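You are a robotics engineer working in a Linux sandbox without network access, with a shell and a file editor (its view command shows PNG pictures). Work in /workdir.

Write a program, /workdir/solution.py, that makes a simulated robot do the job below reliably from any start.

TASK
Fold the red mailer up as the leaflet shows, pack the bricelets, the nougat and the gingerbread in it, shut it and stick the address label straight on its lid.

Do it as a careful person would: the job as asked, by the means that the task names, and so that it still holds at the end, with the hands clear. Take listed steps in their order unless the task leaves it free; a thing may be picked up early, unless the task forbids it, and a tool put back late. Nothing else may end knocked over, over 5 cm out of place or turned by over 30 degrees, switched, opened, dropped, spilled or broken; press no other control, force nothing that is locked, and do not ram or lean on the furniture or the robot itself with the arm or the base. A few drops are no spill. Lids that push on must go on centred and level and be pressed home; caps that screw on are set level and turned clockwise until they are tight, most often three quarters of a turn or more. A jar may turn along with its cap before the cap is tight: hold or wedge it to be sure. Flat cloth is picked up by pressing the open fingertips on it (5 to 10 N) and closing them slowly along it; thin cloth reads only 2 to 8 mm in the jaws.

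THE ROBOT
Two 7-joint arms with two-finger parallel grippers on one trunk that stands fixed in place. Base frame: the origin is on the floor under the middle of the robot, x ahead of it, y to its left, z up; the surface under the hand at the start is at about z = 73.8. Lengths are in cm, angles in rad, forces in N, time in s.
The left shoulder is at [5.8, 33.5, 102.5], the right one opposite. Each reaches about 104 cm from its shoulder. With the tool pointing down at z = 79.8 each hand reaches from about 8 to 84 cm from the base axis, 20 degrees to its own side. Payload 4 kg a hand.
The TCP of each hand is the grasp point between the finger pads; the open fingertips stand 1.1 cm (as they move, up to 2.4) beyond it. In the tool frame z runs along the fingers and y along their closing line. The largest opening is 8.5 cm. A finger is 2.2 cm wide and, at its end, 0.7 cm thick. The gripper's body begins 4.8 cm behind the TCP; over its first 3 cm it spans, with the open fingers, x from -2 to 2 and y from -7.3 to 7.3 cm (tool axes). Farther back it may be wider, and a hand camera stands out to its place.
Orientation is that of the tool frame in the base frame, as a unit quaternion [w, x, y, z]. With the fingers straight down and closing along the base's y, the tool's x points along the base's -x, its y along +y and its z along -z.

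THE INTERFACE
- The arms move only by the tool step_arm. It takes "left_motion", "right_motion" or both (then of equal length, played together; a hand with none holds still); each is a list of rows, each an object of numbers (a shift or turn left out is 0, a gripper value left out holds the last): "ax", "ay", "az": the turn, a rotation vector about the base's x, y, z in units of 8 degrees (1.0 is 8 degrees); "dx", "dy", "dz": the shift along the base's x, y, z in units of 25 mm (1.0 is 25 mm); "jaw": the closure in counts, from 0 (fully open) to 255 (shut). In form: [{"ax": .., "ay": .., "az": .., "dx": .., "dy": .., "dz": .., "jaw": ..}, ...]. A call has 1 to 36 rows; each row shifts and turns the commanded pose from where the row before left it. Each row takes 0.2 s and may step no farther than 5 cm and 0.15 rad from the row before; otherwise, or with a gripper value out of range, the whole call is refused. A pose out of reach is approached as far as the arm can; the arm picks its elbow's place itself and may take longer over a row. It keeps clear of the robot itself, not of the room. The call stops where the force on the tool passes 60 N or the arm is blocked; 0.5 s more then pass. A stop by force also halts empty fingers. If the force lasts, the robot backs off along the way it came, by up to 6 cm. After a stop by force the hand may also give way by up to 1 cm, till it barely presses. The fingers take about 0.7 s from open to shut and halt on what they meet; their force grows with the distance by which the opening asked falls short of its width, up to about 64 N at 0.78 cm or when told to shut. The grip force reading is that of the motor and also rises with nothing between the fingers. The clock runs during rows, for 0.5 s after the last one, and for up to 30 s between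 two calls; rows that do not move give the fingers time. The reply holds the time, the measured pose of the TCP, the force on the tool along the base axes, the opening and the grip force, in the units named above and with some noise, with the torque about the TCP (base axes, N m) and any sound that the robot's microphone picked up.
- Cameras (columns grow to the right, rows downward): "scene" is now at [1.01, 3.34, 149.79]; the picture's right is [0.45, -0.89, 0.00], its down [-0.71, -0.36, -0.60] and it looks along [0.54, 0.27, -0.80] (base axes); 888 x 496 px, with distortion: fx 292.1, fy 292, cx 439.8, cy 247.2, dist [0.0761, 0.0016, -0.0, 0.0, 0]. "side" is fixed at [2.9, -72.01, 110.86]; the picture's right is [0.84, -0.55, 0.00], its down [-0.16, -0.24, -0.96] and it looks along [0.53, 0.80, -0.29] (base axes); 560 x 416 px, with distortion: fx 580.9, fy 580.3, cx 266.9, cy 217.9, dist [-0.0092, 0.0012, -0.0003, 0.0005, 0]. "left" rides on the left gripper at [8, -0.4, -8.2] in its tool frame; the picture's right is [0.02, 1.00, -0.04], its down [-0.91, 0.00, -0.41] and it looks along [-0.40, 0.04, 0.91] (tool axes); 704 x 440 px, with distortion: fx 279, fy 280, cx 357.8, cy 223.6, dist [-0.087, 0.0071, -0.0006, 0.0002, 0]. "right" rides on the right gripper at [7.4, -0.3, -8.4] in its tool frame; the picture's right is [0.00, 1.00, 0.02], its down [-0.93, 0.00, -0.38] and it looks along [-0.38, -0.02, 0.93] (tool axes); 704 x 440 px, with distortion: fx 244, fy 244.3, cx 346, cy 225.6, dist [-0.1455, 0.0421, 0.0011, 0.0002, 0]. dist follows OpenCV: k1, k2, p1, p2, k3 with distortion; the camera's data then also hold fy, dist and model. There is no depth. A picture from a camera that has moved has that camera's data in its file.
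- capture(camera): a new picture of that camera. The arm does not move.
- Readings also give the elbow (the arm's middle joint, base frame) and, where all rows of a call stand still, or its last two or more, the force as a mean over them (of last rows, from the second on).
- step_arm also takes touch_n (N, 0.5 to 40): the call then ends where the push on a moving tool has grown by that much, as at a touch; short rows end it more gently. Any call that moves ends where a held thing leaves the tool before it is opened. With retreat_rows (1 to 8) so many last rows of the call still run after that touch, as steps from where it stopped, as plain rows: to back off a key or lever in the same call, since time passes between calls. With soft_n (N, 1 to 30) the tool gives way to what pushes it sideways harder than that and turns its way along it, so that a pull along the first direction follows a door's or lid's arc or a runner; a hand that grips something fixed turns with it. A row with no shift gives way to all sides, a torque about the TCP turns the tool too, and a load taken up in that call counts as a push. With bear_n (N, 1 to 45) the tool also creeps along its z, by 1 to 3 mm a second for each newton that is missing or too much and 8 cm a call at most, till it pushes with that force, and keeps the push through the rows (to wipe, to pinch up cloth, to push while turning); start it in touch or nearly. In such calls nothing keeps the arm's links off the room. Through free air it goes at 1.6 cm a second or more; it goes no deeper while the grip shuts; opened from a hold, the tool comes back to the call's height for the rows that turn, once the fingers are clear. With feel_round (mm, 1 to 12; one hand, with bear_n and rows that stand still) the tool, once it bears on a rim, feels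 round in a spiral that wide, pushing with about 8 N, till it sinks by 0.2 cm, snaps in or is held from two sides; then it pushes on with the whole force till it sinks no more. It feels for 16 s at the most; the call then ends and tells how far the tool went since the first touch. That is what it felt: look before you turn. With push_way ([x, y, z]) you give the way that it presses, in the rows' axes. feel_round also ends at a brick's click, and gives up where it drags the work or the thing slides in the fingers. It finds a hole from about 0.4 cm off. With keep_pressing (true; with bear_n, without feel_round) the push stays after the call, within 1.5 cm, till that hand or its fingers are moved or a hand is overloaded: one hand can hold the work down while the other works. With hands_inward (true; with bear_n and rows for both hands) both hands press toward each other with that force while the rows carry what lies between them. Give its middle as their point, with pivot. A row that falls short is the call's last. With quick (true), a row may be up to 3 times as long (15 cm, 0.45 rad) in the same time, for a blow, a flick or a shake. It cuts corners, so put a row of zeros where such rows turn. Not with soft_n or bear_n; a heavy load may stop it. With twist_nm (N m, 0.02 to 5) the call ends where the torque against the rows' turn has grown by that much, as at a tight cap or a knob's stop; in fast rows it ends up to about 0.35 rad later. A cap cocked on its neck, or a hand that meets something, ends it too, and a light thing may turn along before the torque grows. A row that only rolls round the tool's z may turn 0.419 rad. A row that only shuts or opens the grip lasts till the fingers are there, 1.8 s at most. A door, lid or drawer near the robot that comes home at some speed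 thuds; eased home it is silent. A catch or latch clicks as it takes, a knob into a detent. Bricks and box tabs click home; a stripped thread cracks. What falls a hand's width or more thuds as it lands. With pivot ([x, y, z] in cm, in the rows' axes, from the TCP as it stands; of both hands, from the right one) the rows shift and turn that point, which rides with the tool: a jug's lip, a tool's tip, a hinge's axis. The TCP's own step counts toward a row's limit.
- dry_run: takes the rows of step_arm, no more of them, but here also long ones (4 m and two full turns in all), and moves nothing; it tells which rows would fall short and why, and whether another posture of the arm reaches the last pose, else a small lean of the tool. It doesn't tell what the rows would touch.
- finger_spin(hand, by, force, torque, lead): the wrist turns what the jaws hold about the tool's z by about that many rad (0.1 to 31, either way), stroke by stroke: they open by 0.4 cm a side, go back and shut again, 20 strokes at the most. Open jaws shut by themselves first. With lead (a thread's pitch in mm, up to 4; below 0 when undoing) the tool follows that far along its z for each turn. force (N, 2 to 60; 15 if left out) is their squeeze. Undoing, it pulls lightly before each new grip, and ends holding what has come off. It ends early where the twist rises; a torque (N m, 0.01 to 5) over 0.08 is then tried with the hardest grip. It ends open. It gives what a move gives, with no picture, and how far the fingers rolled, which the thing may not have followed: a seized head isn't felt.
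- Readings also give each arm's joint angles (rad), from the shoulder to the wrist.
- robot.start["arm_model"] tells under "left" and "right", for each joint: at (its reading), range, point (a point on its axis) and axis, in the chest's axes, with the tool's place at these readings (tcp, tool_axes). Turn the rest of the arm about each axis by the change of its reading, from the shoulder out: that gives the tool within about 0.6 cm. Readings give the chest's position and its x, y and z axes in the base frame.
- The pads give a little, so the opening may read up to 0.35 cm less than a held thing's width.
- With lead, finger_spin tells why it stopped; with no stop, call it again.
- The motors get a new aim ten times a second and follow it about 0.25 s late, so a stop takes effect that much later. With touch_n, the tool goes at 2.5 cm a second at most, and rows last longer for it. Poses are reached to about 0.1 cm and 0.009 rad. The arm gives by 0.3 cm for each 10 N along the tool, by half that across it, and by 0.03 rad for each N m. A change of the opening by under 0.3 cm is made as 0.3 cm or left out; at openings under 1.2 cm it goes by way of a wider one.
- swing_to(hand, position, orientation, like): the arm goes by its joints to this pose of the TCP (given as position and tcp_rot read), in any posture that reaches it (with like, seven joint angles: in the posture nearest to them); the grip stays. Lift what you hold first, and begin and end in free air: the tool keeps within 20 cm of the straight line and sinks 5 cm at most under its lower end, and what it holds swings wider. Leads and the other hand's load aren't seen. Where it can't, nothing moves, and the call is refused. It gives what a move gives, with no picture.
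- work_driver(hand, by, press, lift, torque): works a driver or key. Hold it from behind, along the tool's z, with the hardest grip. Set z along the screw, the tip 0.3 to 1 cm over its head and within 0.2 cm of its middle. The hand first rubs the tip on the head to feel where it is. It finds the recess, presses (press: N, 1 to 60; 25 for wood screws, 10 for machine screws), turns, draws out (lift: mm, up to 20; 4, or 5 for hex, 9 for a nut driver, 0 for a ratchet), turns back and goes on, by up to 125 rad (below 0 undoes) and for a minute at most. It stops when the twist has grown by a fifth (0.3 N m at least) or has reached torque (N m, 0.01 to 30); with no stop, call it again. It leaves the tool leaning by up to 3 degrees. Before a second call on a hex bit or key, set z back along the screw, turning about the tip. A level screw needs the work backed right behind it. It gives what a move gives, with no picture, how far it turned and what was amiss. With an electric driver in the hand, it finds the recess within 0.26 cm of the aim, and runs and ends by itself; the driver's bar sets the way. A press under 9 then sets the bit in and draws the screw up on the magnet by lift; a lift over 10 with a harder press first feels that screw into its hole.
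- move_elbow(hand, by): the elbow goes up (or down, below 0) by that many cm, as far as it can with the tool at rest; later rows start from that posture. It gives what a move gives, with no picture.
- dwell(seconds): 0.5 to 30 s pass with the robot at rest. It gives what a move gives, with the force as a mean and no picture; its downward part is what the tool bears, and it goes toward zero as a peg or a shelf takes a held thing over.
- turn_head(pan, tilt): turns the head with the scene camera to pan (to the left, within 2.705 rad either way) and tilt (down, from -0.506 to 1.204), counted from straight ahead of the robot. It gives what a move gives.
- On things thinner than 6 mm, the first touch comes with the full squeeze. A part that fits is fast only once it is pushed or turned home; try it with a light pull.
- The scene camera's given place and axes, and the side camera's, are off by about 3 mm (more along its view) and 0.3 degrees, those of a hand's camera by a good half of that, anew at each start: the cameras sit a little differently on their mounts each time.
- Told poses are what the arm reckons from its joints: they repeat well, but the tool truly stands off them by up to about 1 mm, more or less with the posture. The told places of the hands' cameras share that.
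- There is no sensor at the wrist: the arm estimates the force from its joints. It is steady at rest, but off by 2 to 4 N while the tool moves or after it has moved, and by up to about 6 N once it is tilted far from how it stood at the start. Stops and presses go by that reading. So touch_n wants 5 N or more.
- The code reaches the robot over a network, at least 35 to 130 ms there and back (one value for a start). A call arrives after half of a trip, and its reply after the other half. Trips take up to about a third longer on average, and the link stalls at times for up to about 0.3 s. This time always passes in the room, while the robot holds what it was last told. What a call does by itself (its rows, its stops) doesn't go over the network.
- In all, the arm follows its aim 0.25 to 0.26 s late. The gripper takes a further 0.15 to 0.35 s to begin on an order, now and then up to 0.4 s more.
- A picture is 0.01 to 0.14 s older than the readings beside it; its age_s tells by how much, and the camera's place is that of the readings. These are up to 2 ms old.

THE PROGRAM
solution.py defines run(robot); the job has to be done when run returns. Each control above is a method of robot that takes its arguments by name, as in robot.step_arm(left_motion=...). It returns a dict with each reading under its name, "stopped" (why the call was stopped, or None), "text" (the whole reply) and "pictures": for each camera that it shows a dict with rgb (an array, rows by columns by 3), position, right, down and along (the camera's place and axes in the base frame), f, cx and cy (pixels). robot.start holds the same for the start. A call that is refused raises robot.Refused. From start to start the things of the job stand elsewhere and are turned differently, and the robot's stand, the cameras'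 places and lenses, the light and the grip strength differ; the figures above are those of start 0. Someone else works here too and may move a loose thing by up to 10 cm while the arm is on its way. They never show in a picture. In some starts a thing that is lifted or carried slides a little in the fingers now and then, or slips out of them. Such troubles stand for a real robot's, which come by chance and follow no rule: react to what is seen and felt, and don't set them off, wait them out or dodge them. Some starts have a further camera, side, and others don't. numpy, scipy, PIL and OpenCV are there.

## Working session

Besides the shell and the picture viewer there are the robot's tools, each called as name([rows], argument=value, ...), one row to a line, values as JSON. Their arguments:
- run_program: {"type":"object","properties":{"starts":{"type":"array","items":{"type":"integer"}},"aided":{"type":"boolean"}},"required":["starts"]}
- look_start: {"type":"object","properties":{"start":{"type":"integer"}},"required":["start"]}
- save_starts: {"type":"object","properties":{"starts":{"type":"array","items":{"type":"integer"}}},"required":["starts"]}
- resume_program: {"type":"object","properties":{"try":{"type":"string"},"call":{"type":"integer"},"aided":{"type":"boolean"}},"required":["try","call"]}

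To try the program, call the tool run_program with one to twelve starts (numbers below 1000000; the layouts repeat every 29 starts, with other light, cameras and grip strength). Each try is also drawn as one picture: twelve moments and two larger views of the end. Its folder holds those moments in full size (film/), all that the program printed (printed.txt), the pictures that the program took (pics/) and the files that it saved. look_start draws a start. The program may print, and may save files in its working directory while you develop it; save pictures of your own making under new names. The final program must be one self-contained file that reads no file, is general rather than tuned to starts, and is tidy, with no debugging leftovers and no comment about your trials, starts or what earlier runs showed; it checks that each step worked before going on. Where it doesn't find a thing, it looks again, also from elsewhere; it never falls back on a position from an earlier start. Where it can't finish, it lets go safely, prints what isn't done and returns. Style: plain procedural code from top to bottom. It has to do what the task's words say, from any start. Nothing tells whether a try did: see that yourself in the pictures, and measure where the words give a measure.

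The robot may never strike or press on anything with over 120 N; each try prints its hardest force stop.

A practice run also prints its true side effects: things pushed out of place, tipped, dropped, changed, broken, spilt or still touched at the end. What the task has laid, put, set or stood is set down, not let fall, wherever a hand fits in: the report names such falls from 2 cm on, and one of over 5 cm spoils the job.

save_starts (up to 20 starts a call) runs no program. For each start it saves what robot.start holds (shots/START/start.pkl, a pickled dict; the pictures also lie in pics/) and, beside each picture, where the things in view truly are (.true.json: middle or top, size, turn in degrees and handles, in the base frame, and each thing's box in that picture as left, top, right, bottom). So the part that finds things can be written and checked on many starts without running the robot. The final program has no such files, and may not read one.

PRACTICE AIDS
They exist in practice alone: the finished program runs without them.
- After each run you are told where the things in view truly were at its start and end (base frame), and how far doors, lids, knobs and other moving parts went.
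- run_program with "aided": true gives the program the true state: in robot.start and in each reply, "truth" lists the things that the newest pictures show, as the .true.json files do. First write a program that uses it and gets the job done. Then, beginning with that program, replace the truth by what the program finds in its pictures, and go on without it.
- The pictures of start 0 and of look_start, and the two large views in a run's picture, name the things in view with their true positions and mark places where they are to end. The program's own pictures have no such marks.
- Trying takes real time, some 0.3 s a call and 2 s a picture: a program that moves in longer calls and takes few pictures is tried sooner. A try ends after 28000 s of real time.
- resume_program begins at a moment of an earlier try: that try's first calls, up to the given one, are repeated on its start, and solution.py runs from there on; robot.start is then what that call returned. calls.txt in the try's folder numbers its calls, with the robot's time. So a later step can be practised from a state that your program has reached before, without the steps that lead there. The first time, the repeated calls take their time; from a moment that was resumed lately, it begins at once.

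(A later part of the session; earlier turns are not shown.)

run_program(starts=[58,59,60,62,64,66,67,69], aided=true)

```text
start 58: the program ran to its end; ended at 769 s after 424 calls; force stops 0; side effects: none; picture: runs/058_start58/film.png
truly, at the start (base frame, cm): red mailer middle [41.3, 10.6, 73.9], turned -86.0 degrees; bricelets middle [34.7, -22.1, 74.6], turned -73.0 degrees; red mailer inside top [41.7, 10.6, 74.0], turned -86.0 degrees; nougat middle [46.7, -25.9, 74.6], turned 56.0 degrees; gingerbread middle [57.8, -21.2, 74.6], turned 56.0 degrees; address label middle [48.0, 40.5, 81.3], turned -64.0 degrees; red mailer left back ear middle [49.8, 22.9, 73.9], turned to 0.0 degrees (shut 90.0, open 0.0); red mailer left outer wall middle [40.5, 23.5, 73.9], turned to -0.0 degrees (shut 90.0, open 0.0); red mailer left wall top middle [40.2, 27.4, 73.9], turned to 0.0 degrees (shut 90.0, open 0.0); red mailer left inner wall middle [40.0, 31.1, 73.9], turned to 0.0 degrees (shut 90.0, open 0.0); label feeder middle [51.4, 42.1, 77.5], turned -64.0 degrees; red mailer left lid wing middle [59.4, 23.0, 73.9], turned to 0.0 degrees (shut 90.0, open 0.0); red mailer back wall middle [50.7, 11.2, 73.9], turned to -0.0 degrees (shut 90.0, open 0.0); red mailer right inner wall middle [42.6, -9.9, 73.9], turned to 0.0 degrees (shut 90.0, open 0.0); red mailer left front ear middle [31.3, 21.7, 73.9], turned to -0.0 degrees (shut 90.0, open 0.0); red mailer lid middle [60.0, 11.8, 73.9], turned to 0.0 degrees (shut 90.0, open 0.0)
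truly, at the end (base frame, cm): red mailer middle [53.5, 3.8, 73.9], turned -91.0 degrees; bricelets middle [54.4, 3.9, 74.8], turned 88.0 degrees; red mailer inside top [53.9, 3.8, 74.0], turned -91.0 degrees; nougat middle [53.6, 4.0, 76.5], turned 89.0 degrees; gingerbread middle [53.4, 3.9, 78.1], turned 89.0 degrees; address label middle [54.0, 1.8, 81.0], turned -90.0 degrees; red mailer left wall top middle [53.6, 13.0, 81.1], turned to 89.2 degrees (shut 90.0, open 0.0); label feeder middle [51.4, 42.2, 77.5], turned -65.0 degrees; red mailer left outer wall middle [53.6, 13.2, 77.5], turned to 89.7 degrees (shut 90.0, open 0.0); red mailer left front ear middle [50.4, 13.0, 77.3], turned to 89.5 degrees (shut 90.0, open 0.0); red mailer left lid wing middle [53.7, 11.9, 78.2], turned to 98.2 degrees (shut 90.0, open 0.0); red mailer left inner wall middle [53.6, 12.7, 77.5], turned to 91.0 degrees (shut 90.0, open 0.0); red mailer left back ear middle [56.8, 12.9, 77.3], turned to 89.5 degrees (shut 90.0, open 0.0); red mailer right wall top middle [53.4, -5.3, 81.1], turned to 88.5 degrees (shut 90.0, open 0.0); red mailer lid middle [53.6, 3.8, 80.9], turned to 91.5 degrees (shut 90.0, open 0.0); red mailer right outer wall middle [53.4, -5.5, 77.5], turned to 89.6 degrees (shut 90.0, open 0.0)
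truly, parts that move: red mailer left back ear turns from 90 (shut) to 0 (open) degrees: 0 at the start, -25 to 149.6 on the way, 89.5 at the end; red mailer left outer wall turns from 90 (shut) to 0 (open) degrees: -0 at the start, -0.5 to 90.2 on the way, 89.7 at the end; red mailer left wall top turns from 90 (shut) to 0 (open) degrees: 0 at the start, -0.2 to 100.1 on the way, 89.2 at the end; red mailer left inner wall turns from 90 (shut) to 0 (open) degrees: 0 at the start, -0.1 to 103.6 on the way, 91 at the end; red mailer left lid wing turns from 90 (shut) to 0 (open) degrees: 0 at the start, 0 to 170 on the way, 98.2 at the end; red mailer back wall turns from 90 (shut) to 0 (open) degrees: -0 at the start, -0 to 152.3 on the way, 90.6 at the end; red mailer right inner wall turns from 90 (shut) to 0 (open) degrees: 0 at the start, 0 to 100.7 on the way, 90.9 at the end; red mailer left front ear turns from 90 (shut) to 0 (open) degrees: -0 at the start, -0 to 160.4 on the way, 89.5 at the end
The mailer is folded, packed, shut and labelled.

start 59: the program ran to its end; ended at 783 s after 434 calls; force stops 0; side effects: none; picture: runs/058_start59/film.png
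truly, at the start (base frame, cm): red mailer middle [50.9, 1.7, 74.2], turned -77.0 degrees; bricelets middle [46.6, -37.8, 75.0], turned 49.0 degrees; red mailer inside top [51.3, 1.8, 74.3], turned -77.0 degrees; nougat middle [56.7, -30.3, 74.9], turned 131.0 degrees; gingerbread middle [70.6, -25.8, 74.9], turned 1.0 degrees; address label middle [56.0, 34.0, 81.6], turned -114.0 degrees; red mailer left outer wall middle [47.9, 14.3, 74.2], turned to -0.0 degrees (shut 90.0, open 0.0); red mailer left back ear middle [57.2, 15.2, 74.2], turned to 0.0 degrees (shut 90.0, open 0.0); red mailer left wall top middle [47.0, 18.0, 74.2], turned to 0.0 degrees (shut 90.0, open 0.0); red mailer left inner wall middle [46.2, 21.7, 74.2], turned to 0.0 degrees (shut 90.0, open 0.0); red mailer back wall middle [60.1, 3.9, 74.2], turned to -0.0 degrees (shut 90.0, open 0.0); red mailer left front ear middle [39.1, 11.0, 74.2], turned to -0.0 degrees (shut 90.0, open 0.0); red mailer left lid wing middle [66.7, 17.0, 74.2], turned to 0.0 degrees (shut 90.0, open 0.0); label feeder middle [59.4, 32.5, 77.9], turned -114.0 degrees; red mailer front wall middle [41.7, -0.5, 74.2], turned to 0.0 degrees (shut 90.0, open 0.0); red mailer lid middle [69.2, 6.0, 74.2], turned to 0.0 degrees (shut 90.0, open 0.0)
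truly, at the end (base frame, cm): red mailer middle [53.1, -5.8, 74.2], turned -90.0 degrees; bricelets middle [53.8, -5.5, 75.2], turned 90.0 degrees; red mailer inside top [53.5, -5.8, 74.3], turned -90.0 degrees; nougat middle [53.0, -5.5, 76.8], turned -89.0 degrees; gingerbread middle [52.8, -5.6, 78.4], turned 91.0 degrees; address label middle [53.5, -7.6, 81.3], turned -90.0 degrees; red mailer right wall top middle [53.1, -14.9, 81.4], turned to 88.2 degrees (shut 90.0, open 0.0); label feeder middle [59.4, 32.5, 77.9], turned -114.0 degrees; red mailer right outer wall middle [53.1, -15.1, 77.8], turned to 89.6 degrees (shut 90.0, open 0.0); red mailer right lid wing middle [53.2, -14.0, 78.5], turned to 96.7 degrees (shut 90.0, open 0.0); red mailer right front ear middle [49.9, -14.9, 77.7], turned to 89.5 degrees (shut 90.0, open 0.0); red mailer right inner wall middle [53.1, -14.6, 77.9], turned to 91.2 degrees (shut 90.0, open 0.0); red mailer right back ear middle [56.3, -14.9, 77.6], turned to 89.5 degrees (shut 90.0, open 0.0); red mailer lid middle [53.1, -5.8, 81.2], turned to 91.4 degrees (shut 90.0, open 0.0); red mailer left wall top middle [53.0, 3.3, 81.4], turned to 89.0 degrees (shut 90.0, open 0.0); red mailer front wall middle [47.2, -5.8, 77.8], turned to 89.4 degrees (shut 90.0, open 0.0)
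truly, parts that move: red mailer left outer wall turns from 90 (shut) to 0 (open) degrees: -0 at the start, -0.5 to 90.1 on the way, 89.7 at the end; red mailer left back ear turns from 90 (shut) to 0 (open) degrees: 0 at the start, -48 to 151.4 on the way, 89.5 at the end; red mailer left wall top turns from 90 (shut) to 0 (open) degrees: 0 at the start, -0.2 to 101.6 on the way, 89 at the end; red mailer left inner wall turns from 90 (shut) to 0 (open) degrees: 0 at the start, -0.2 to 102 on the way, 91.2 at the end; red mailer back wall turns from 90 (shut) to 0 (open) degrees: -0 at the start, -0 to 157.7 on the way, 90.7 at the end; red mailer left front ear turns from 90 (shut) to 0 (open) degrees: -0 at the start, -0 to 160.9 on the way, 89.5 at the end; red mailer left lid wing turns from 90 (shut) to 0 (open) degrees: 0 at the start, 0 to 170.7 on the way, 97.6 at the end; red mailer front wall turns from 90 (shut) to 0 (open) degrees: 0 at the start, -36.7 to 129.2 on the way, 89.4 at the end
The mailer is folded, packed, shut and labelled.

start 60: the program ran to its end; ended at 772 s after 436 calls; force stops 0; side effects: none; picture: runs/058_start60/film.png
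truly, at the start (base frame, cm): red mailer middle [49.1, -9.3, 75.0], turned -109.0 degrees; bricelets middle [42.6, -31.4, 76.0], turned 1.0 degrees; red mailer inside top [49.5, -9.4, 75.1], turned -109.0 degrees; nougat middle [59.8, -35.7, 75.7], turned 103.0 degrees; gingerbread middle [70.1, -37.6, 75.7], turned -128.0 degrees; address label middle [47.0, 33.5, 82.4], turned -98.0 degrees; red mailer left front ear middle [44.1, 4.8, 75.0], turned to -0.0 degrees (shut 90.0, open 0.0); red mailer front wall middle [40.2, -6.3, 75.0], turned to 0.0 degrees (shut 90.0, open 0.0); red mailer left outer wall middle [53.3, 2.9, 75.0], turned to 0.0 degrees (shut 90.0, open 0.0); red mailer left wall top middle [54.5, 6.6, 75.0], turned to -0.0 degrees (shut 90.0, open 0.0); red mailer left inner wall middle [55.7, 10.1, 75.0], turned to -0.0 degrees (shut 90.0, open 0.0); red mailer right inner wall middle [42.4, -28.8, 75.0], turned to -0.1 degrees (shut 90.0, open 0.0); red mailer right front ear middle [36.5, -17.4, 75.0], turned to 0.0 degrees (shut 90.0, open 0.0); red mailer right wall top middle [43.7, -25.2, 75.0], turned to -0.1 degrees (shut 90.0, open 0.0); red mailer right back ear middle [54.1, -23.4, 75.0], turned to 0.0 degrees (shut 90.0, open 0.0); red mailer right outer wall middle [44.9, -21.6, 75.0], turned to 0.1 degrees (shut 90.0, open 0.0)
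truly, at the end (base frame, cm): red mailer middle [55.6, -3.6, 75.0], turned -86.0 degrees; bricelets middle [55.8, -3.6, 76.0], turned 95.0 degrees; red mailer inside top [56.0, -3.6, 75.1], turned -86.0 degrees; nougat middle [55.2, -3.8, 77.6], turned -85.0 degrees; gingerbread middle [55.1, -3.8, 79.2], turned -86.0 degrees; address label middle [56.3, -5.6, 82.1], turned -85.0 degrees; red mailer left wall top middle [54.9, 5.5, 82.2], turned to 88.2 degrees (shut 90.0, open 0.0); red mailer left front ear middle [51.6, 5.2, 78.5], turned to 89.5 degrees (shut 90.0, open 0.0); red mailer left lid wing middle [55.0, 4.6, 79.3], turned to 96.8 degrees (shut 90.0, open 0.0); red mailer lid middle [55.6, -3.6, 82.0], turned to 91.4 degrees (shut 90.0, open 0.0); red mailer left outer wall middle [54.9, 5.7, 78.6], turned to 89.6 degrees (shut 90.0, open 0.0); red mailer left inner wall middle [54.9, 5.2, 78.7], turned to 91.2 degrees (shut 90.0, open 0.0); red mailer left back ear middle [58.1, 5.7, 78.4], turned to 89.5 degrees (shut 90.0, open 0.0); red mailer right wall top middle [56.3, -12.7, 82.2], turned to 88.3 degrees (shut 90.0, open 0.0); red mailer back wall middle [61.4, -3.1, 78.6], turned to 90.6 degrees (shut 90.0, open 0.0); red mailer front wall middle [49.7, -4.0, 78.6], turned to 89.4 degrees (shut 90.0, open 0.0)
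truly, parts that move: red mailer left front ear turns from 90 (shut) to 0 (open) degrees: -0 at the start, -0 to 161.2 on the way, 89.5 at the end; red mailer front wall turns from 90 (shut) to 0 (open) degrees: 0 at the start, -36.7 to 128.7 on the way, 89.4 at the end; red mailer left outer wall turns from 90 (shut) to 0 (open) degrees: 0 at the start, -3.8 to 90.3 on the way, 89.6 at the end; red mailer left wall top turns from 90 (shut) to 0 (open) degrees: -0 at the start, -0 to 103.7 on the way, 88.2 at the end; red mailer left inner wall turns from 90 (shut) to 0 (open) degrees: -0 at the start, -0 to 107.3 on the way, 91.2 at the end; red mailer right inner wall turns from 90 (shut) to 0 (open) degrees: -0.1 at the start, -0.2 to 107 on the way, 91.9 at the end; red mailer right front ear turns from 90 (shut) to 0 (open) degrees: 0 at the start, 0 to 161.5 on the way, 89.5 at the end; red mailer right wall top turns from 90 (shut) to 0 (open) degrees: -0.1 at the start, -0.2 to 100.5 on the way, 88.3 at the end
Stopped: it found no way there; nothing moved. Not done: stick the label on.

start 62: the program ran to its end; ended at 849 s after 441 calls; force stops 0; side effects: none; picture: runs/058_start62/film.png
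truly, at the start (base frame, cm): red mailer middle [41.5, -4.6, 74.7], turned -120.0 degrees; bricelets middle [30.1, -39.3, 75.5], turned 134.0 degrees; red mailer inside top [41.8, -4.8, 74.8], turned -120.0 degrees; nougat middle [39.8, -35.6, 75.4], turned -85.0 degrees; gingerbread middle [51.1, -35.3, 75.4], turned -29.0 degrees; address label middle [52.1, 29.3, 82.1], turned -81.0 degrees; red mailer right lid wing middle [52.2, -23.8, 74.7], turned to 0.0 degrees (shut 90.0, open 0.0); red mailer left back ear middle [55.3, 0.9, 74.7], turned to 0.0 degrees (shut 90.0, open 0.0); red mailer right back ear middle [43.7, -19.4, 74.7], turned to 0.0 degrees (shut 90.0, open 0.0); red mailer left outer wall middle [47.9, 6.6, 74.7], turned to -0.0 degrees (shut 90.0, open 0.0); red mailer left wall top middle [49.8, 9.9, 74.7], turned to 0.0 degrees (shut 90.0, open 0.0); red mailer left lid wing middle [63.4, -4.3, 74.7], turned to 0.0 degrees (shut 90.0, open 0.0); red mailer back wall middle [49.7, -9.3, 74.7], turned to -0.0 degrees (shut 90.0, open 0.0); red mailer left inner wall middle [51.7, 13.2, 74.7], turned to 0.0 degrees (shut 90.0, open 0.0); red mailer lid middle [57.7, -14.0, 74.7], turned to 0.0 degrees (shut 90.0, open 0.0); red mailer tuck flap middle [65.6, -18.5, 74.7], turned to -0.0 degrees (shut 90.0, open 0.0)
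truly, at the end (base frame, cm): red mailer middle [52.5, -6.7, 74.7], turned -91.0 degrees; bricelets middle [53.2, -6.7, 75.7], turned -91.0 degrees; red mailer inside top [52.9, -6.7, 74.8], turned -91.0 degrees; nougat middle [52.6, -6.8, 77.3], turned 89.0 degrees; gingerbread middle [52.4, -6.6, 79.0], turned 89.0 degrees; address label middle [52.7, -8.8, 81.8], turned -91.0 degrees; red mailer right wall top middle [52.3, -15.8, 81.9], turned to 88.2 degrees (shut 90.0, open 0.0); label feeder middle [55.7, 29.9, 78.4], turned -82.0 degrees; red mailer right lid wing middle [52.4, -14.8, 79.0], turned to 98.3 degrees (shut 90.0, open 0.0); red mailer right outer wall middle [52.3, -16.1, 78.3], turned to 89.7 degrees (shut 90.0, open 0.0); red mailer right inner wall middle [52.3, -15.6, 78.4], turned to 92.0 degrees (shut 90.0, open 0.0); red mailer right front ear middle [49.0, -15.7, 78.2], turned to 89.5 degrees (shut 90.0, open 0.0); red mailer right back ear middle [55.5, -15.9, 78.1], turned to 89.5 degrees (shut 90.0, open 0.0); red mailer lid middle [52.5, -6.7, 81.7], turned to 91.5 degrees (shut 90.0, open 0.0); red mailer front wall middle [46.6, -6.6, 78.3], turned to 89.4 degrees (shut 90.0, open 0.0); red mailer tuck flap middle [46.8, -6.6, 78.2], turned to 88.1 degrees (shut 90.0, open 0.0)
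truly, parts that move: red mailer right lid wing turns from 90 (shut) to 0 (open) degrees: 0 at the start, 0 to 170 on the way, 98.3 at the end; red mailer left back ear turns from 90 (shut) to 0 (open) degrees: 0 at the start, -44.1 to 156.3 on the way, 89.5 at the end; red mailer right back ear turns from 90 (shut) to 0 (open) degrees: 0 at the start, -44.1 to 155.3 on the way, 89.5 at the end; red mailer left outer wall turns from 90 (shut) to 0 (open) degrees: -0 at the start, -3 to 90 on the way, 89.6 at the end; red mailer left wall top turns from 90 (shut) to 0 (open) degrees: 0 at the start, 0 to 102.4 on the way, 88.7 at the end; red mailer left lid wing turns from 90 (shut) to 0 (open) degrees: 0 at the start, 0 to 169.7 on the way, 97.5 at the end; red mailer back wall turns from 90 (shut) to 0 (open) degrees: -0 at the start, -0 to 156.6 on the way, 90.6 at the end; red mailer left inner wall turns from 90 (shut) to 0 (open) degrees: 0 at the start, 0 to 105.7 on the way, 90.7 at the end
The mailer is folded, packed, shut and labelled.

start 64: the program ran to its end; ended at 64 s after 33 calls; force stops 0; side effects: none; picture: runs/058_start64/film.png
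truly, at the start (base frame, cm): red mailer middle [58.0, 1.2, 75.0], turned -93.0 degrees; bricelets middle [49.7, -32.3, 75.7], turned -101.0 degrees; red mailer inside top [58.4, 1.1, 75.1], turned -93.0 degrees; nougat middle [58.0, -36.7, 75.7], turned -109.0 degrees; gingerbread middle [73.8, -37.2, 75.7], turned 1.0 degrees; address label middle [67.7, 35.7, 82.4], turned -60.0 degrees; red mailer right inner wall middle [57.1, -19.4, 75.0], turned to 0.0 degrees (shut 90.0, open 0.0); red mailer right wall top middle [57.3, -15.6, 75.0], turned to 0.0 degrees (shut 90.0, open 0.0); red mailer left front ear middle [49.3, 13.3, 75.0], turned to -0.0 degrees (shut 90.0, open 0.0); red mailer right outer wall middle [57.5, -11.8, 75.0], turned to -0.0 degrees (shut 90.0, open 0.0); red mailer front wall middle [48.6, 1.6, 75.0], turned to 0.0 degrees (shut 90.0, open 0.0); red mailer right front ear middle [48.2, -10.1, 75.0], turned to -0.0 degrees (shut 90.0, open 0.0); red mailer left outer wall middle [58.6, 14.1, 75.0], turned to -0.0 degrees (shut 90.0, open 0.0); red mailer left wall top middle [58.8, 17.9, 75.0], turned to 0.0 degrees (shut 90.0, open 0.0); red mailer left inner wall middle [58.9, 21.7, 75.0], turned to 0.0 degrees (shut 90.0, open 0.0); red mailer right back ear middle [66.8, -11.0, 75.0], turned to 0.0 degrees (shut 90.0, open 0.0)
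truly, at the end (base frame, cm): red mailer middle [58.1, 1.1, 75.0], turned -93.0 degrees; bricelets middle [49.7, -32.3, 75.7], turned -101.0 degrees; red mailer inside top [58.5, 1.1, 75.1], turned -93.0 degrees; nougat middle [58.0, -36.7, 75.7], turned -109.0 degrees; gingerbread middle [73.8, -37.2, 75.7], turned 1.0 degrees; address label middle [67.7, 35.7, 82.4], turned -60.0 degrees; red mailer left inner wall middle [59.0, 21.7, 75.0], turned to -0.0 degrees (shut 90.0, open 0.0); red mailer right inner wall middle [57.2, -19.4, 75.0], turned to -0.0 degrees (shut 90.0, open 0.0); red mailer left wall top middle [58.8, 17.9, 75.0], turned to -0.0 degrees (shut 90.0, open 0.0); red mailer right wall top middle [57.4, -15.6, 75.0], turned to -0.0 degrees (shut 90.0, open 0.0); red mailer left front ear middle [49.3, 13.2, 75.0], turned to 0.0 degrees (shut 90.0, open 0.0); label feeder middle [71.0, 37.5, 78.6], turned -60.0 degrees; red mailer left outer wall middle [58.7, 14.1, 75.0], turned to -0.0 degrees (shut 90.0, open 0.0); red mailer right outer wall middle [57.5, -11.8, 75.0], turned to 0.0 degrees (shut 90.0, open 0.0); red mailer right front ear middle [48.3, -10.2, 75.0], turned to 0.0 degrees (shut 90.0, open 0.0); red mailer left back ear middle [67.9, 12.4, 75.0], turned to 0.0 degrees (shut 90.0, open 0.0)
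truly, parts that move: red mailer right inner wall turns from 90 (shut) to 0 (open) degrees: 0 at the start, 0 to 0 on the way, -0 at the end; red mailer right wall top turns from 90 (shut) to 0 (open) degrees: 0 at the start, 0 to 0 on the way, -0 at the end; red mailer left front ear turns from 90 (shut) to 0 (open) degrees: -0 at the start, -0 to -0 on the way, 0 at the end; red mailer right outer wall turns from 90 (shut) to 0 (open) degrees: -0 at the start, -0 to -0 on the way, 0 at the end; red mailer front wall turns from 90 (shut) to 0 (open) degrees: 0 at the start, 0 to 0 on the way, 0 at the end; red mailer right front ear turns from 90 (shut) to 0 (open) degrees: -0 at the start, -0 to -0 on the way, 0 at the end; red mailer left outer wall turns from 90 (shut) to 0 (open) degrees: -0 at the start, -0 to -0 on the way, -0 at the end; red mailer left wall top turns from 90 (shut) to 0 (open) degrees: 0 at the start, 0 to 0 on the way, -0 at the end
Stopped: the table's edge is not in sight. Not done: find the things, make room, raise the front wall, raise the back wall, set the back wall upright, build the first side, build the second side, pack the bricelets, pack the nougat, pack the gingerbread, fold the wings, fold the tuck, shut the lid, take the label, stick the label on.

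start 66: the program ran to its end; ended at 746 s after 369 calls; force stops 0; side effects: none; picture: runs/058_start66/film.png
truly, at the start (base frame, cm): red mailer middle [42.6, -8.3, 75.1], turned -80.0 degrees; bricelets middle [38.1, -42.1, 75.8], turned -103.0 degrees; red mailer inside top [43.0, -8.2, 75.2], turned -80.0 degrees; nougat middle [46.1, -43.3, 75.7], turned -84.0 degrees; gingerbread middle [58.6, -38.0, 75.8], turned -58.0 degrees; address label middle [40.2, 30.3, 82.5], turned -58.0 degrees; red mailer left back ear middle [49.7, 4.9, 75.1], turned to 0.0 degrees (shut 90.0, open 0.0); red mailer left outer wall middle [40.3, 4.5, 75.1], turned to -0.0 degrees (shut 90.0, open 0.0); red mailer left wall top middle [39.6, 8.2, 75.1], turned to 0.0 degrees (shut 90.0, open 0.0); red mailer left inner wall middle [39.0, 12.0, 75.1], turned to 0.0 degrees (shut 90.0, open 0.0); red mailer back wall middle [51.9, -6.6, 75.1], turned to -0.0 degrees (shut 90.0, open 0.0); red mailer left lid wing middle [59.2, 6.1, 75.1], turned to 0.0 degrees (shut 90.0, open 0.0); red mailer left front ear middle [31.4, 1.6, 75.1], turned to -0.0 degrees (shut 90.0, open 0.0); red mailer lid middle [61.1, -5.0, 75.1], turned to 0.0 degrees (shut 90.0, open 0.0); red mailer front wall middle [33.3, -9.9, 75.1], turned to 0.0 degrees (shut 90.0, open 0.0); red mailer right back ear middle [53.8, -18.2, 75.1], turned to 0.0 degrees (shut 90.0, open 0.0)
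truly, at the end (base frame, cm): red mailer middle [55.0, -4.9, 75.1], turned -90.0 degrees; bricelets middle [55.7, -4.8, 76.0], turned -90.0 degrees; red mailer inside top [55.4, -4.9, 75.2], turned -90.0 degrees; nougat middle [55.5, -4.9, 77.6], turned 90.0 degrees; gingerbread middle [55.2, -4.9, 79.1], turned 90.0 degrees; address label middle [55.5, -6.8, 82.2], turned -88.0 degrees; label feeder middle [43.4, 32.3, 78.7], turned -58.0 degrees; red mailer right wall top middle [55.0, -14.0, 82.2], turned to 95.9 degrees (shut 90.0, open 0.0); red mailer right front ear middle [51.7, -14.0, 78.5], turned to 89.5 degrees (shut 90.0, open 0.0); red mailer right outer wall middle [55.0, -14.3, 78.7], turned to 89.7 degrees (shut 90.0, open 0.0); red mailer right lid wing middle [55.0, -13.0, 79.3], turned to 97.6 degrees (shut 90.0, open 0.0); red mailer right inner wall middle [55.0, -13.8, 78.7], turned to 84.3 degrees (shut 90.0, open 0.0); red mailer right back ear middle [58.2, -14.0, 78.5], turned to 89.5 degrees (shut 90.0, open 0.0); red mailer lid middle [55.0, -4.9, 82.1], turned to 91.4 degrees (shut 90.0, open 0.0); red mailer left wall top middle [55.0, 4.2, 82.3], turned to 88.2 degrees (shut 90.0, open 0.0); red mailer front wall middle [49.1, -4.9, 78.6], turned to 89.4 degrees (shut 90.0, open 0.0)
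truly, parts that move: red mailer left back ear turns from 90 (shut) to 0 (open) degrees: 0 at the start, -41.9 to 157.7 on the way, 89.5 at the end; red mailer left outer wall turns from 90 (shut) to 0 (open) degrees: -0 at the start, -3.4 to 90.1 on the way, 89.6 at the end; red mailer left wall top turns from 90 (shut) to 0 (open) degrees: 0 at the start, 0 to 100.8 on the way, 88.2 at the end; red mailer left inner wall turns from 90 (shut) to 0 (open) degrees: 0 at the start, 0 to 106.4 on the way, 91.2 at the end; red mailer back wall turns from 90 (shut) to 0 (open) degrees: -0 at the start, -0 to 156.1 on the way, 90.6 at the end; red mailer left lid wing turns from 90 (shut) to 0 (open) degrees: 0 at the start, 0 to 170.4 on the way, 97.1 at the end; red mailer left front ear turns from 90 (shut) to 0 (open) degrees: -0 at the start, -0 to 159.1 on the way, 89.5 at the end; red mailer lid turns from 90 (shut) to 0 (open) degrees: 0 at the start, -15.8 to 91.5 on the way, 91.4 at the end
The mailer is folded, packed, shut and labelled.

start 67: the program ran to its end; ended at 387 s after 215 calls; force stops 0; side effects: none; picture: runs/058_start67/film.png
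truly, at the start (base frame, cm): red mailer middle [58.4, -3.9, 73.9], turned -64.0 degrees; bricelets middle [48.3, -39.5, 74.6], turned 94.0 degrees; red mailer inside top [58.8, -3.7, 74.0], turned -64.0 degrees; nougat middle [59.2, -41.0, 74.6], turned -104.0 degrees; gingerbread middle [67.5, -34.8, 74.6], turned -66.0 degrees; address label middle [57.2, 30.4, 81.3], turned -95.0 degrees; red mailer left wall top middle [51.1, 11.2, 73.9], turned to 0.0 degrees (shut 90.0, open 0.0); red mailer left outer wall middle [52.8, 7.8, 73.9], turned to -0.0 degrees (shut 90.0, open 0.0); red mailer left inner wall middle [49.5, 14.6, 73.9], turned to 0.0 degrees (shut 90.0, open 0.0); red mailer left back ear middle [61.7, 10.7, 73.9], turned to 0.0 degrees (shut 90.0, open 0.0); red mailer left front ear middle [44.9, 2.6, 73.9], turned to -0.0 degrees (shut 90.0, open 0.0); label feeder middle [61.0, 30.1, 77.5], turned -95.0 degrees; red mailer left lid wing middle [70.5, 14.4, 73.9], turned to 0.0 degrees (shut 90.0, open 0.0); red mailer back wall middle [66.9, 0.2, 73.9], turned to -0.0 degrees (shut 90.0, open 0.0); red mailer front wall middle [49.9, -8.0, 73.9], turned to 0.0 degrees (shut 90.0, open 0.0); red mailer lid middle [75.3, 4.3, 73.9], turned to 0.0 degrees (shut 90.0, open 0.0)
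truly, at the end (base frame, cm): red mailer middle [54.0, -4.5, 73.9], turned -92.0 degrees; bricelets middle [48.3, -39.5, 74.6], turned 94.0 degrees; red mailer inside top [54.4, -4.5, 74.0], turned -92.0 degrees; nougat middle [59.2, -41.0, 74.6], turned -104.0 degrees; gingerbread middle [70.6, -36.5, 74.6], turned -65.0 degrees; address label middle [57.2, 30.4, 81.3], turned -95.0 degrees; red mailer right lid wing middle [61.4, -16.0, 86.7], turned to 1.4 degrees (shut 90.0, open 0.0); red mailer tuck flap middle [63.2, -4.8, 95.6], turned to -0.0 degrees (shut 90.0, open 0.0); red mailer lid middle [61.8, -4.7, 86.7], turned to 0.4 degrees (shut 90.0, open 0.0); red mailer right front ear middle [48.6, -13.5, 78.1], turned to 87.0 degrees (shut 90.0, open 0.0); red mailer right inner wall middle [53.5, -19.8, 79.2], turned to 3.0 degrees (shut 90.0, open 0.0); red mailer left lid wing middle [62.2, 6.5, 86.7], turned to 0.2 degrees (shut 90.0, open 0.0); red mailer right back ear middle [57.5, -14.1, 77.7], turned to 80.9 degrees (shut 90.0, open 0.0); red mailer front wall middle [46.5, -4.2, 77.0], turned to 62.5 degrees (shut 90.0, open 0.0); red mailer left front ear middle [47.0, 7.5, 76.9], turned to 0.7 degrees (shut 90.0, open 0.0); red mailer right outer wall middle [53.6, -17.3, 74.6], turned to 11.6 degrees (shut 90.0, open 0.0)
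truly, parts that move: red mailer left wall top turns from 90 (shut) to 0 (open) degrees: 0 at the start, 0 to 5.3 on the way, 1.2 at the end; red mailer left outer wall turns from 90 (shut) to 0 (open) degrees: -0 at the start, -4 to 1.8 on the way, 0.4 at the end; red mailer left inner wall turns from 90 (shut) to 0 (open) degrees: 0 at the start, 0 to 0.1 on the way, 0 at the end; red mailer left back ear turns from 90 (shut) to 0 (open) degrees: 0 at the start, -9.9 to 0.1 on the way, -1.2 at the end; red mailer left front ear turns from 90 (shut) to 0 (open) degrees: -0 at the start, -0 to 0.7 on the way, 0.7 at the end; red mailer left lid wing turns from 90 (shut) to 0 (open) degrees: 0 at the start, 0 to 0.2 on the way, 0.2 at the end; red mailer back wall turns from 90 (shut) to 0 (open) degrees: -0 at the start, -0 to 148.5 on the way, 81 at the end; red mailer front wall turns from 90 (shut) to 0 (open) degrees: 0 at the start, -36.6 to 126.8 on the way, 62.5 at the end
Stopped: a side wall's tabs did not click home. Not done: build the first side, build the second side, pack the bricelets, pack the nougat, pack the gingerbread, fold the wings, fold the tuck, shut the lid, take the label, stick the label on.

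start 69: the program ran to its end; ended at 749 s after 399 calls; force stops 0; side effects: none; picture: runs/058_start69/film.png
truly, at the start (base frame, cm): red mailer middle [40.8, 0.8, 73.3], turned -42.0 degrees; bricelets middle [37.3, -37.5, 74.1], turned -167.0 degrees; red mailer inside top [41.1, 1.1, 73.4], turned -42.0 degrees; nougat middle [47.5, -32.9, 74.0], turned -87.0 degrees; gingerbread middle [58.5, -29.9, 74.0], turned 169.0 degrees; address label middle [38.3, 37.5, 80.7], turned -69.0 degrees; red mailer lid middle [53.5, 14.7, 73.3], turned to 0.0 degrees (shut 90.0, open 0.0); red mailer back wall middle [47.2, 7.8, 73.3], turned to -0.0 degrees (shut 90.0, open 0.0); red mailer right lid wing middle [61.8, 7.2, 73.3], turned to 0.0 degrees (shut 90.0, open 0.0); red mailer tuck flap middle [59.6, 21.4, 73.3], turned to -0.0 degrees (shut 90.0, open 0.0); red mailer right back ear middle [55.8, -0.2, 73.3], turned to 0.0 degrees (shut 90.0, open 0.0); red mailer left lid wing middle [45.2, 22.3, 73.3], turned to 0.0 degrees (shut 90.0, open 0.0); red mailer left back ear middle [38.4, 15.5, 73.3], turned to 0.0 degrees (shut 90.0, open 0.0); red mailer right outer wall middle [50.4, -7.9, 73.3], turned to -0.0 degrees (shut 90.0, open 0.0); red mailer left outer wall middle [31.3, 9.5, 73.3], turned to -0.0 degrees (shut 90.0, open 0.0); red mailer right wall top middle [53.3, -10.5, 73.3], turned to 0.0 degrees (shut 90.0, open 0.0)
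truly, at the end (base frame, cm): red mailer middle [52.6, 0.9, 73.3], turned -90.0 degrees; bricelets middle [53.2, 1.0, 74.3], turned -89.0 degrees; red mailer inside top [53.0, 0.9, 73.4], turned -90.0 degrees; nougat middle [52.7, 0.8, 75.9], turned 90.0 degrees; gingerbread middle [52.4, 0.9, 77.3], turned -90.0 degrees; address label middle [53.2, -1.0, 80.4], turned -89.0 degrees; label feeder middle [41.8, 38.8, 77.0], turned -68.0 degrees; red mailer left wall top middle [52.6, 10.0, 80.5], turned to 88.3 degrees (shut 90.0, open 0.0); red mailer right wall top middle [52.5, -8.2, 80.5], turned to 88.5 degrees (shut 90.0, open 0.0); red mailer left outer wall middle [52.6, 10.2, 76.9], turned to 89.6 degrees (shut 90.0, open 0.0); red mailer left front ear middle [49.4, 10.0, 76.8], turned to 89.5 degrees (shut 90.0, open 0.0); red mailer left lid wing middle [52.7, 9.0, 77.6], turned to 98.1 degrees (shut 90.0, open 0.0); red mailer left inner wall middle [52.6, 9.7, 77.0], turned to 91.1 degrees (shut 90.0, open 0.0); red mailer left back ear middle [55.8, 10.0, 76.7], turned to 89.5 degrees (shut 90.0, open 0.0); red mailer right outer wall middle [52.5, -8.5, 76.9], turned to 89.7 degrees (shut 90.0, open 0.0); red mailer right front ear middle [49.3, -8.2, 76.8], turned to 89.5 degrees (shut 90.0, open 0.0)
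truly, parts that move: red mailer lid turns from 90 (shut) to 0 (open) degrees: 0 at the start, -14 to 91.5 on the way, 91.5 at the end; red mailer back wall turns from 90 (shut) to 0 (open) degrees: -0 at the start, -0.1 to 153.3 on the way, 90.6 at the end; red mailer right lid wing turns from 90 (shut) to 0 (open) degrees: 0 at the start, 0 to 170.8 on the way, 97.6 at the end; red mailer tuck flap turns from 90 (shut) to 0 (open) degrees: -0 at the start, -0 to 111.4 on the way, 88.2 at the end; red mailer right back ear turns from 90 (shut) to 0 (open) degrees: 0 at the start, -26.2 to 149.1 on the way, 89.5 at the end; red mailer left lid wing turns from 90 (shut) to 0 (open) degrees: 0 at the start, 0 to 171.5 on the way, 98.1 at the end; red mailer left back ear turns from 90 (shut) to 0 (open) degrees: 0 at the start, -26.2 to 156 on the way, 89.5 at the end; red mailer right outer wall turns from 90 (shut) to 0 (open) degrees: -0 at the start, -0.6 to 90.3 on the way, 89.7 at the end
The mailer is folded, packed, shut and labelled.
```

```bash
cd /workdir; W=150 dev/lg 058 67 5 | sed -n '1,52p'
```

```text
STEP 5 first_side () call 111 t 220.0  
#112 fold_ears:1099 R(13.5 9.6 2.2) g0.00/30.0 F(2 -1 0) | (0.0 0.1 0.2) 0 bw=83 fw=90
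#113 fold_ears:1100 R(5.6 3.4 2.0) g0.00/29.7 F(1 2 1) | (-0.1 0.2 0.2) 0 bw=66 fw=90 rbe=145
#114 fold_ears:1102 L(-4.9 -5.7 4.4) g0.19/30.6 F(0 -1 0) R(5.7 3.4 2.0) g0.00/29.8 F(0 1 1) | (-0.1 0.2 0.2) 0 bw=66 fw=90 rbe=145
#115 fold_ears:1104 R(13.0 -0.0 3.0) g0.00/30.2 F(0 0 0) | (0.0 0.2 0.2) 0 fw=90 rbe=81
#116 fold_ears:1107 R(12.8 -7.8 3.0) g0.00/29.8 F(3 -2 2) | (0.0 0.1 0.2) 0 fw=90 rbe=81
#117 fold_ears:1108 R(5.7 -3.3 3.1) g0.00/29.9 F(1 0 1) | (0.0 0.1 0.2) 0 bw=66 fw=90 rbe=81 rfe=163
#118 fold_ears:1109 L(-4.9 -5.7 4.4) g0.19/30.6 F(1 -1 -1) R(5.7 -3.3 3.0) g0.00/29.6 F(2 -1 1) | (0.0 0.1 0.2) 0 bw=66 fw=90 rbe=81 rfe=163
#119 fold_ears:1110 R(14.0 -2.9 10.0) g0.00/29.6 F(0 0 3) | (0.0 0.1 0.2) 0 fw=90 rbe=81 rfe=92
#120 stand_back_wall:1118 R(24.1 2.0 13.0) g0.00/29.4 F(2 0 -1) | (0.0 0.2 0.2) 0 bw=66 fw=90 rfe=92
=box x=52.27 y=-4.46 yaw=-87.9 back=66.5 lid=0.2 tuck=-0.7 fit=0.94 | (-0.1 0.1 0.2) 0 bw=66 fw=90 rfe=92
#123 stand_back_wall:1123 R(9.5 15.5 11.9) g0.00/29.6 F(1 -1 0) | (-0.1 0.0 0.2) 0 bw=66 fw=90 rbe=81
#124 stand_back_wall:1124 R(9.5 6.4 12.0) g0.00/29.4 F(1 1 2) | (-0.1 0.0 0.2) 0 bw=92 fw=90 lid=2 rbe=81
#125 stand_back_wall:1125 R(9.5 10.0 11.9) g0.00/29.1 F(2 0 0) | (-0.1 0.0 0.2) 0 bw=85 fw=90 rbe=81
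#126 stand_back_wall:1126 R(23.9 1.7 13.0) g0.00/30.2 F(1 -2 -1) | (-0.1 0.0 0.2) 0 bw=85 fw=90 rfe=92
=box x=52.21 y=-4.44 yaw=-87.8 back=85.6 lid=0.1 tuck=-1.1 fit=0.98 | (-0.0 0.1 0.2) 0 bw=85 fw=90 rfe=92
#129 stand_back_wall:1123 R(9.5 15.6 12.0) g0.00/29.5 F(2 0 1) | (-0.0 0.1 0.2) 0 bw=85 fw=90 rfe=92
#130 stand_back_wall:1124 R(9.6 5.4 12.1) g0.00/27.1 F(0 1 1) | (-0.0 -0.0 0.3) -1 t1 bw=92 fw=92 lid=9 rbe=81 rlw=5
#131 stand_back_wall:1125 R(9.6 10.0 11.9) g0.00/30.1 F(1 0 0) | (-0.0 0.1 0.2) 0 bw=85 fw=90 rbe=81
#132 stand_back_wall:1126 R(24.0 1.7 13.1) g0.00/30.1 F(1 -1 0) | (-0.0 0.1 0.2) 0 bw=85 fw=90 rfe=92
=box x=52.20 y=-4.44 yaw=-87.8 back=85.3 lid=0.5 tuck=-1.2 fit=1.00 | (-0.0 0.1 0.2) 0 bw=85 fw=90 rfe=92
#135 raise_flap:1144 L(-6.1 -5.7 6.4) g0.19/31.1 F(1 0 -2) R(24.9 -1.5 12.5) g0.00/29.6 F(-1 -1 1) | (-0.4 0.1 3.3) 0 t11 bw=83 fw=90 low=2 lwt=5 rfe=
#136 raise_flap:1145 R(24.9 -1.4 4.5) g0.00/29.7 F(0 0 1) | (-0.5 0.1 3.3) 0 t11 bw=83 fw=90 low=2 lwt=5 rfe=92
#137 raise_flap:1146 R(23.3 -1.6 4.5) g0.00/29.7 F(1 0 1) | (-0.4 0.1 3.3) 0 t11 bw=83 fw=90 low=2 lwt=5 rfe=92
#138 raise_flap:1148 L(-5.1 -7.2 4.1) g0.19/30.5 F(-1 -2 2) R(21.0 -1.5 6.0) g0.00/29.8 F(2 -3 0) | (-0.1 0.1 0.2) 0 fw=70 rbe=81 rfe=92 riw=10 row=27
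#139 raise_flap:1150 R(10.0 -1.5 11.6) g0.00/29.4 F(3 -1 0) | (-0.2 0.1 0.2) 0 fw=70 rbe=88 rfe=92 riw=6 row=85 rwt=6
#140 raise_flap:1151 L(-5.2 -5.8 4.4) g0.19/30.6 F(2 0 5) | (-0.2 0.0 0.2) 0 fw=90 rbe=88 rfe=92 riw=5 row=85 rwt=5
=box x=52.25 y=-4.08 yaw=-87.9 outer1=88.1 fit=0.77 | (0.1 -0.1 0.2) 0 fw=90 rbe=88 rfe=92 riw=5 row=85 rwt=5
#143 roll_in:1172 R(13.6 -1.5 10.8) g6.84/0.1 F(1 -1 1) | (0.1 -0.1 0.2) 0 fw=90 rbe=88 rfe=92 riw=4 row=86 rwt=4
#144 roll_in:1173 R(7.5 -1.5 6.5) g6.84/0.4 F(0 -1 2) | (0.1 -0.1 0.2) 0 bw=79 fw=90 rbe=97 rfe=92 riw=15 row=90 rwt=71
#145 roll_in:1174 R(7.6 -1.5 4.6) g3.88/1.6 F(0 3 2) | (0.1 0.0 0.2) 0 bw=80 fw=90 rbe=94 rfe=92 riw=71 row=90 rwt=61
#146 clamp_side:1179 R(8.4 -1.5 4.2) g2.13/1.7 F(2 -1 1) | (0.0 0.0 0.2) 0 bw=80 fw=90 rbe=92 rfe=92 riw=98 row=90 rwt=57
#147 clamp_side:1181 R(8.7 -1.5 2.6) g1.79/0.5 F(1 -1 0) | (0.0 -0.0 0.2) 0 bw=82 fw=90 rbe=89 rfe=91 riw=103 row=89 rwt=64
#148 clamp_side:1182 R(9.2 -1.4 2.6) g0.65/36.7 F(2 1 0) | (0.1 -0.1 0.2) 0 bw=83 fw=90 rbe=90 rfe=90 riw=115 row=90 rwt=65
#149 clamp_side:1184 L(-4.9 -5.9 4.4) g0.19/30.8 F(0 0 4) R(9.2 -1.4 2.6) g0.65/36.8 F(2 1 0) | (0.0 -0.0 0.2) 0 bw=83 fw=90 rbe=90 rfe=90 riw=115 row
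#150 clamp_side:1186 R(9.2 -1.4 2.6) g0.65/36.6 F(2 -1 11) | (0.0 -0.0 0.2) 0 bw=83 fw=90 rbe=90 rfe=90 riw=116 row=90 rwt=64
#151 clamp_side:1187 R(9.3 -1.3 2.6) g0.65/5.5 F(1 -1 1) | (0.1 0.0 0.2) 0 bw=83 fw=90 rbe=90 rfe=90 riw=118 row=90 rwt=62
#152 clamp_side:1188 R(9.1 -1.6 1.8) g3.00/0.2 F(0 -1 1) | (0.1 0.0 0.2) 0 bw=83 fw=90 rbe=89 rfe=90 riw=109 row=90 rwt=57
#153 lock_side:1197 R(9.1 -1.5 8.4) g3.00/0.1 F(0 0 1) | (0.1 -0.1 0.2) 0 fw=90 rbe=83 rfe=90 riw=71 row=58 rwt=36
#154 lock_side:1198 R(8.9 -1.5 8.2) g0.00/30.2 F(1 1 1) | (0.2 -0.1 0.2) 0 fw=90 rbe=82 rfe=90 riw=73 row=51 rwt=37
#155 lock_side:1201 R(8.8 -1.5 7.7) g0.00/29.5 F(1 -3 16) | (0.2 -0.1 0.2) 0 fw=90 rbe=84 rfe=90 riw=77 row=51 rwt=37
#156 lock_side:1201 R(8.7 -1.4 7.7) g0.00/29.2 F(0 -5 20) | (0.2 -0.1 0.2) 0 fw=90 rbe=85 rfe=90 riw=79 row=52 rwt=35
#157 lock_side:1201 R(8.6 -1.5 7.6) g0.00/29.3 F(-1 -6 24) | (0.2 0.0 0.2) 0 fw=90 rbe=87 rfe=90 riw=80 row=52 rwt=34
#158 lock_side:1201 R(8.5 -1.5 7.6) g0.00/27.4 F(-1 -7 29) | (0.2 0.0 0.2) 0 fw=90 rbe=90 rfe=90 riw=82 row=53 rwt=32
#159 lock_side:1201 R(8.4 -1.4 7.6) g0.00/26.3 F(-2 -8 32) | (0.2 0.0 0.2) 0 fw=90 rbe=92 rfe=90 riw=83 row=54 rwt=32
#160 lock_side:1202 R(9.0 -1.5 9.9) g5.09/0.0 F(2 -1 -1) | (0.2 -0.1 0.2) 0 fw=90 rbe=82 rfe=90 riw=69 row=50 rwt=33
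#161 lock_side:1205 R(9.8 -1.0 5.4) g5.28/8.6 F(10 1 18) | (-0.3 0.2 0.2) 1 bw=89 fw=90 rbe=84 rfe=90 riw=42 row=30 rwt=81
#162 clamp_side:1179 R(9.7 -0.9 5.2) g3.12/30.6 F(17 2 18) | (-1.1 0.2 0.2) 1 bw=88 fw=91 rbe=87 rfe=86 riw=-33 row=28 rwt=153
#163 clamp_side:1181 R(9.8 -0.9 5.0) g3.12/30.3 F(17 -6 46) | (-1.1 0.2 0.2) 2 bw=89 fw=90 rbe=89 rfe=86 riw=-38 row=27 rwt=158
#164 clamp_side:1182 R(9.8 -0.9 5.0) g3.15/30.5 F(10 -5 45) | (-1.1 0.2 0.2) 2 bw=89 fw=90 rbe=88 rfe=86 riw=-38 row=26 rwt=159
#165 clamp_side:1184 L(-5.8 -5.8 4.5) g0.19/30.8 F(-13 0 6) R(9.9 -0.8 5.0) g3.15/31.2 F(11 -5 45) | (-1.1 0.2 0.2) 2 bw=89 fw=90 rbe=88 rfe=86 riw=-3
#166 clamp_side:1184 L(-5.8 -5.8 4.5) g0.19/30.9 F(-13 0 6) R(9.9 -0.8 5.0) g3.19/32.1 F(11 -4 45) | (-1.1 0.2 0.2) 2 bw=89 fw=90 rbe=88 rfe=86 riw=-3
```

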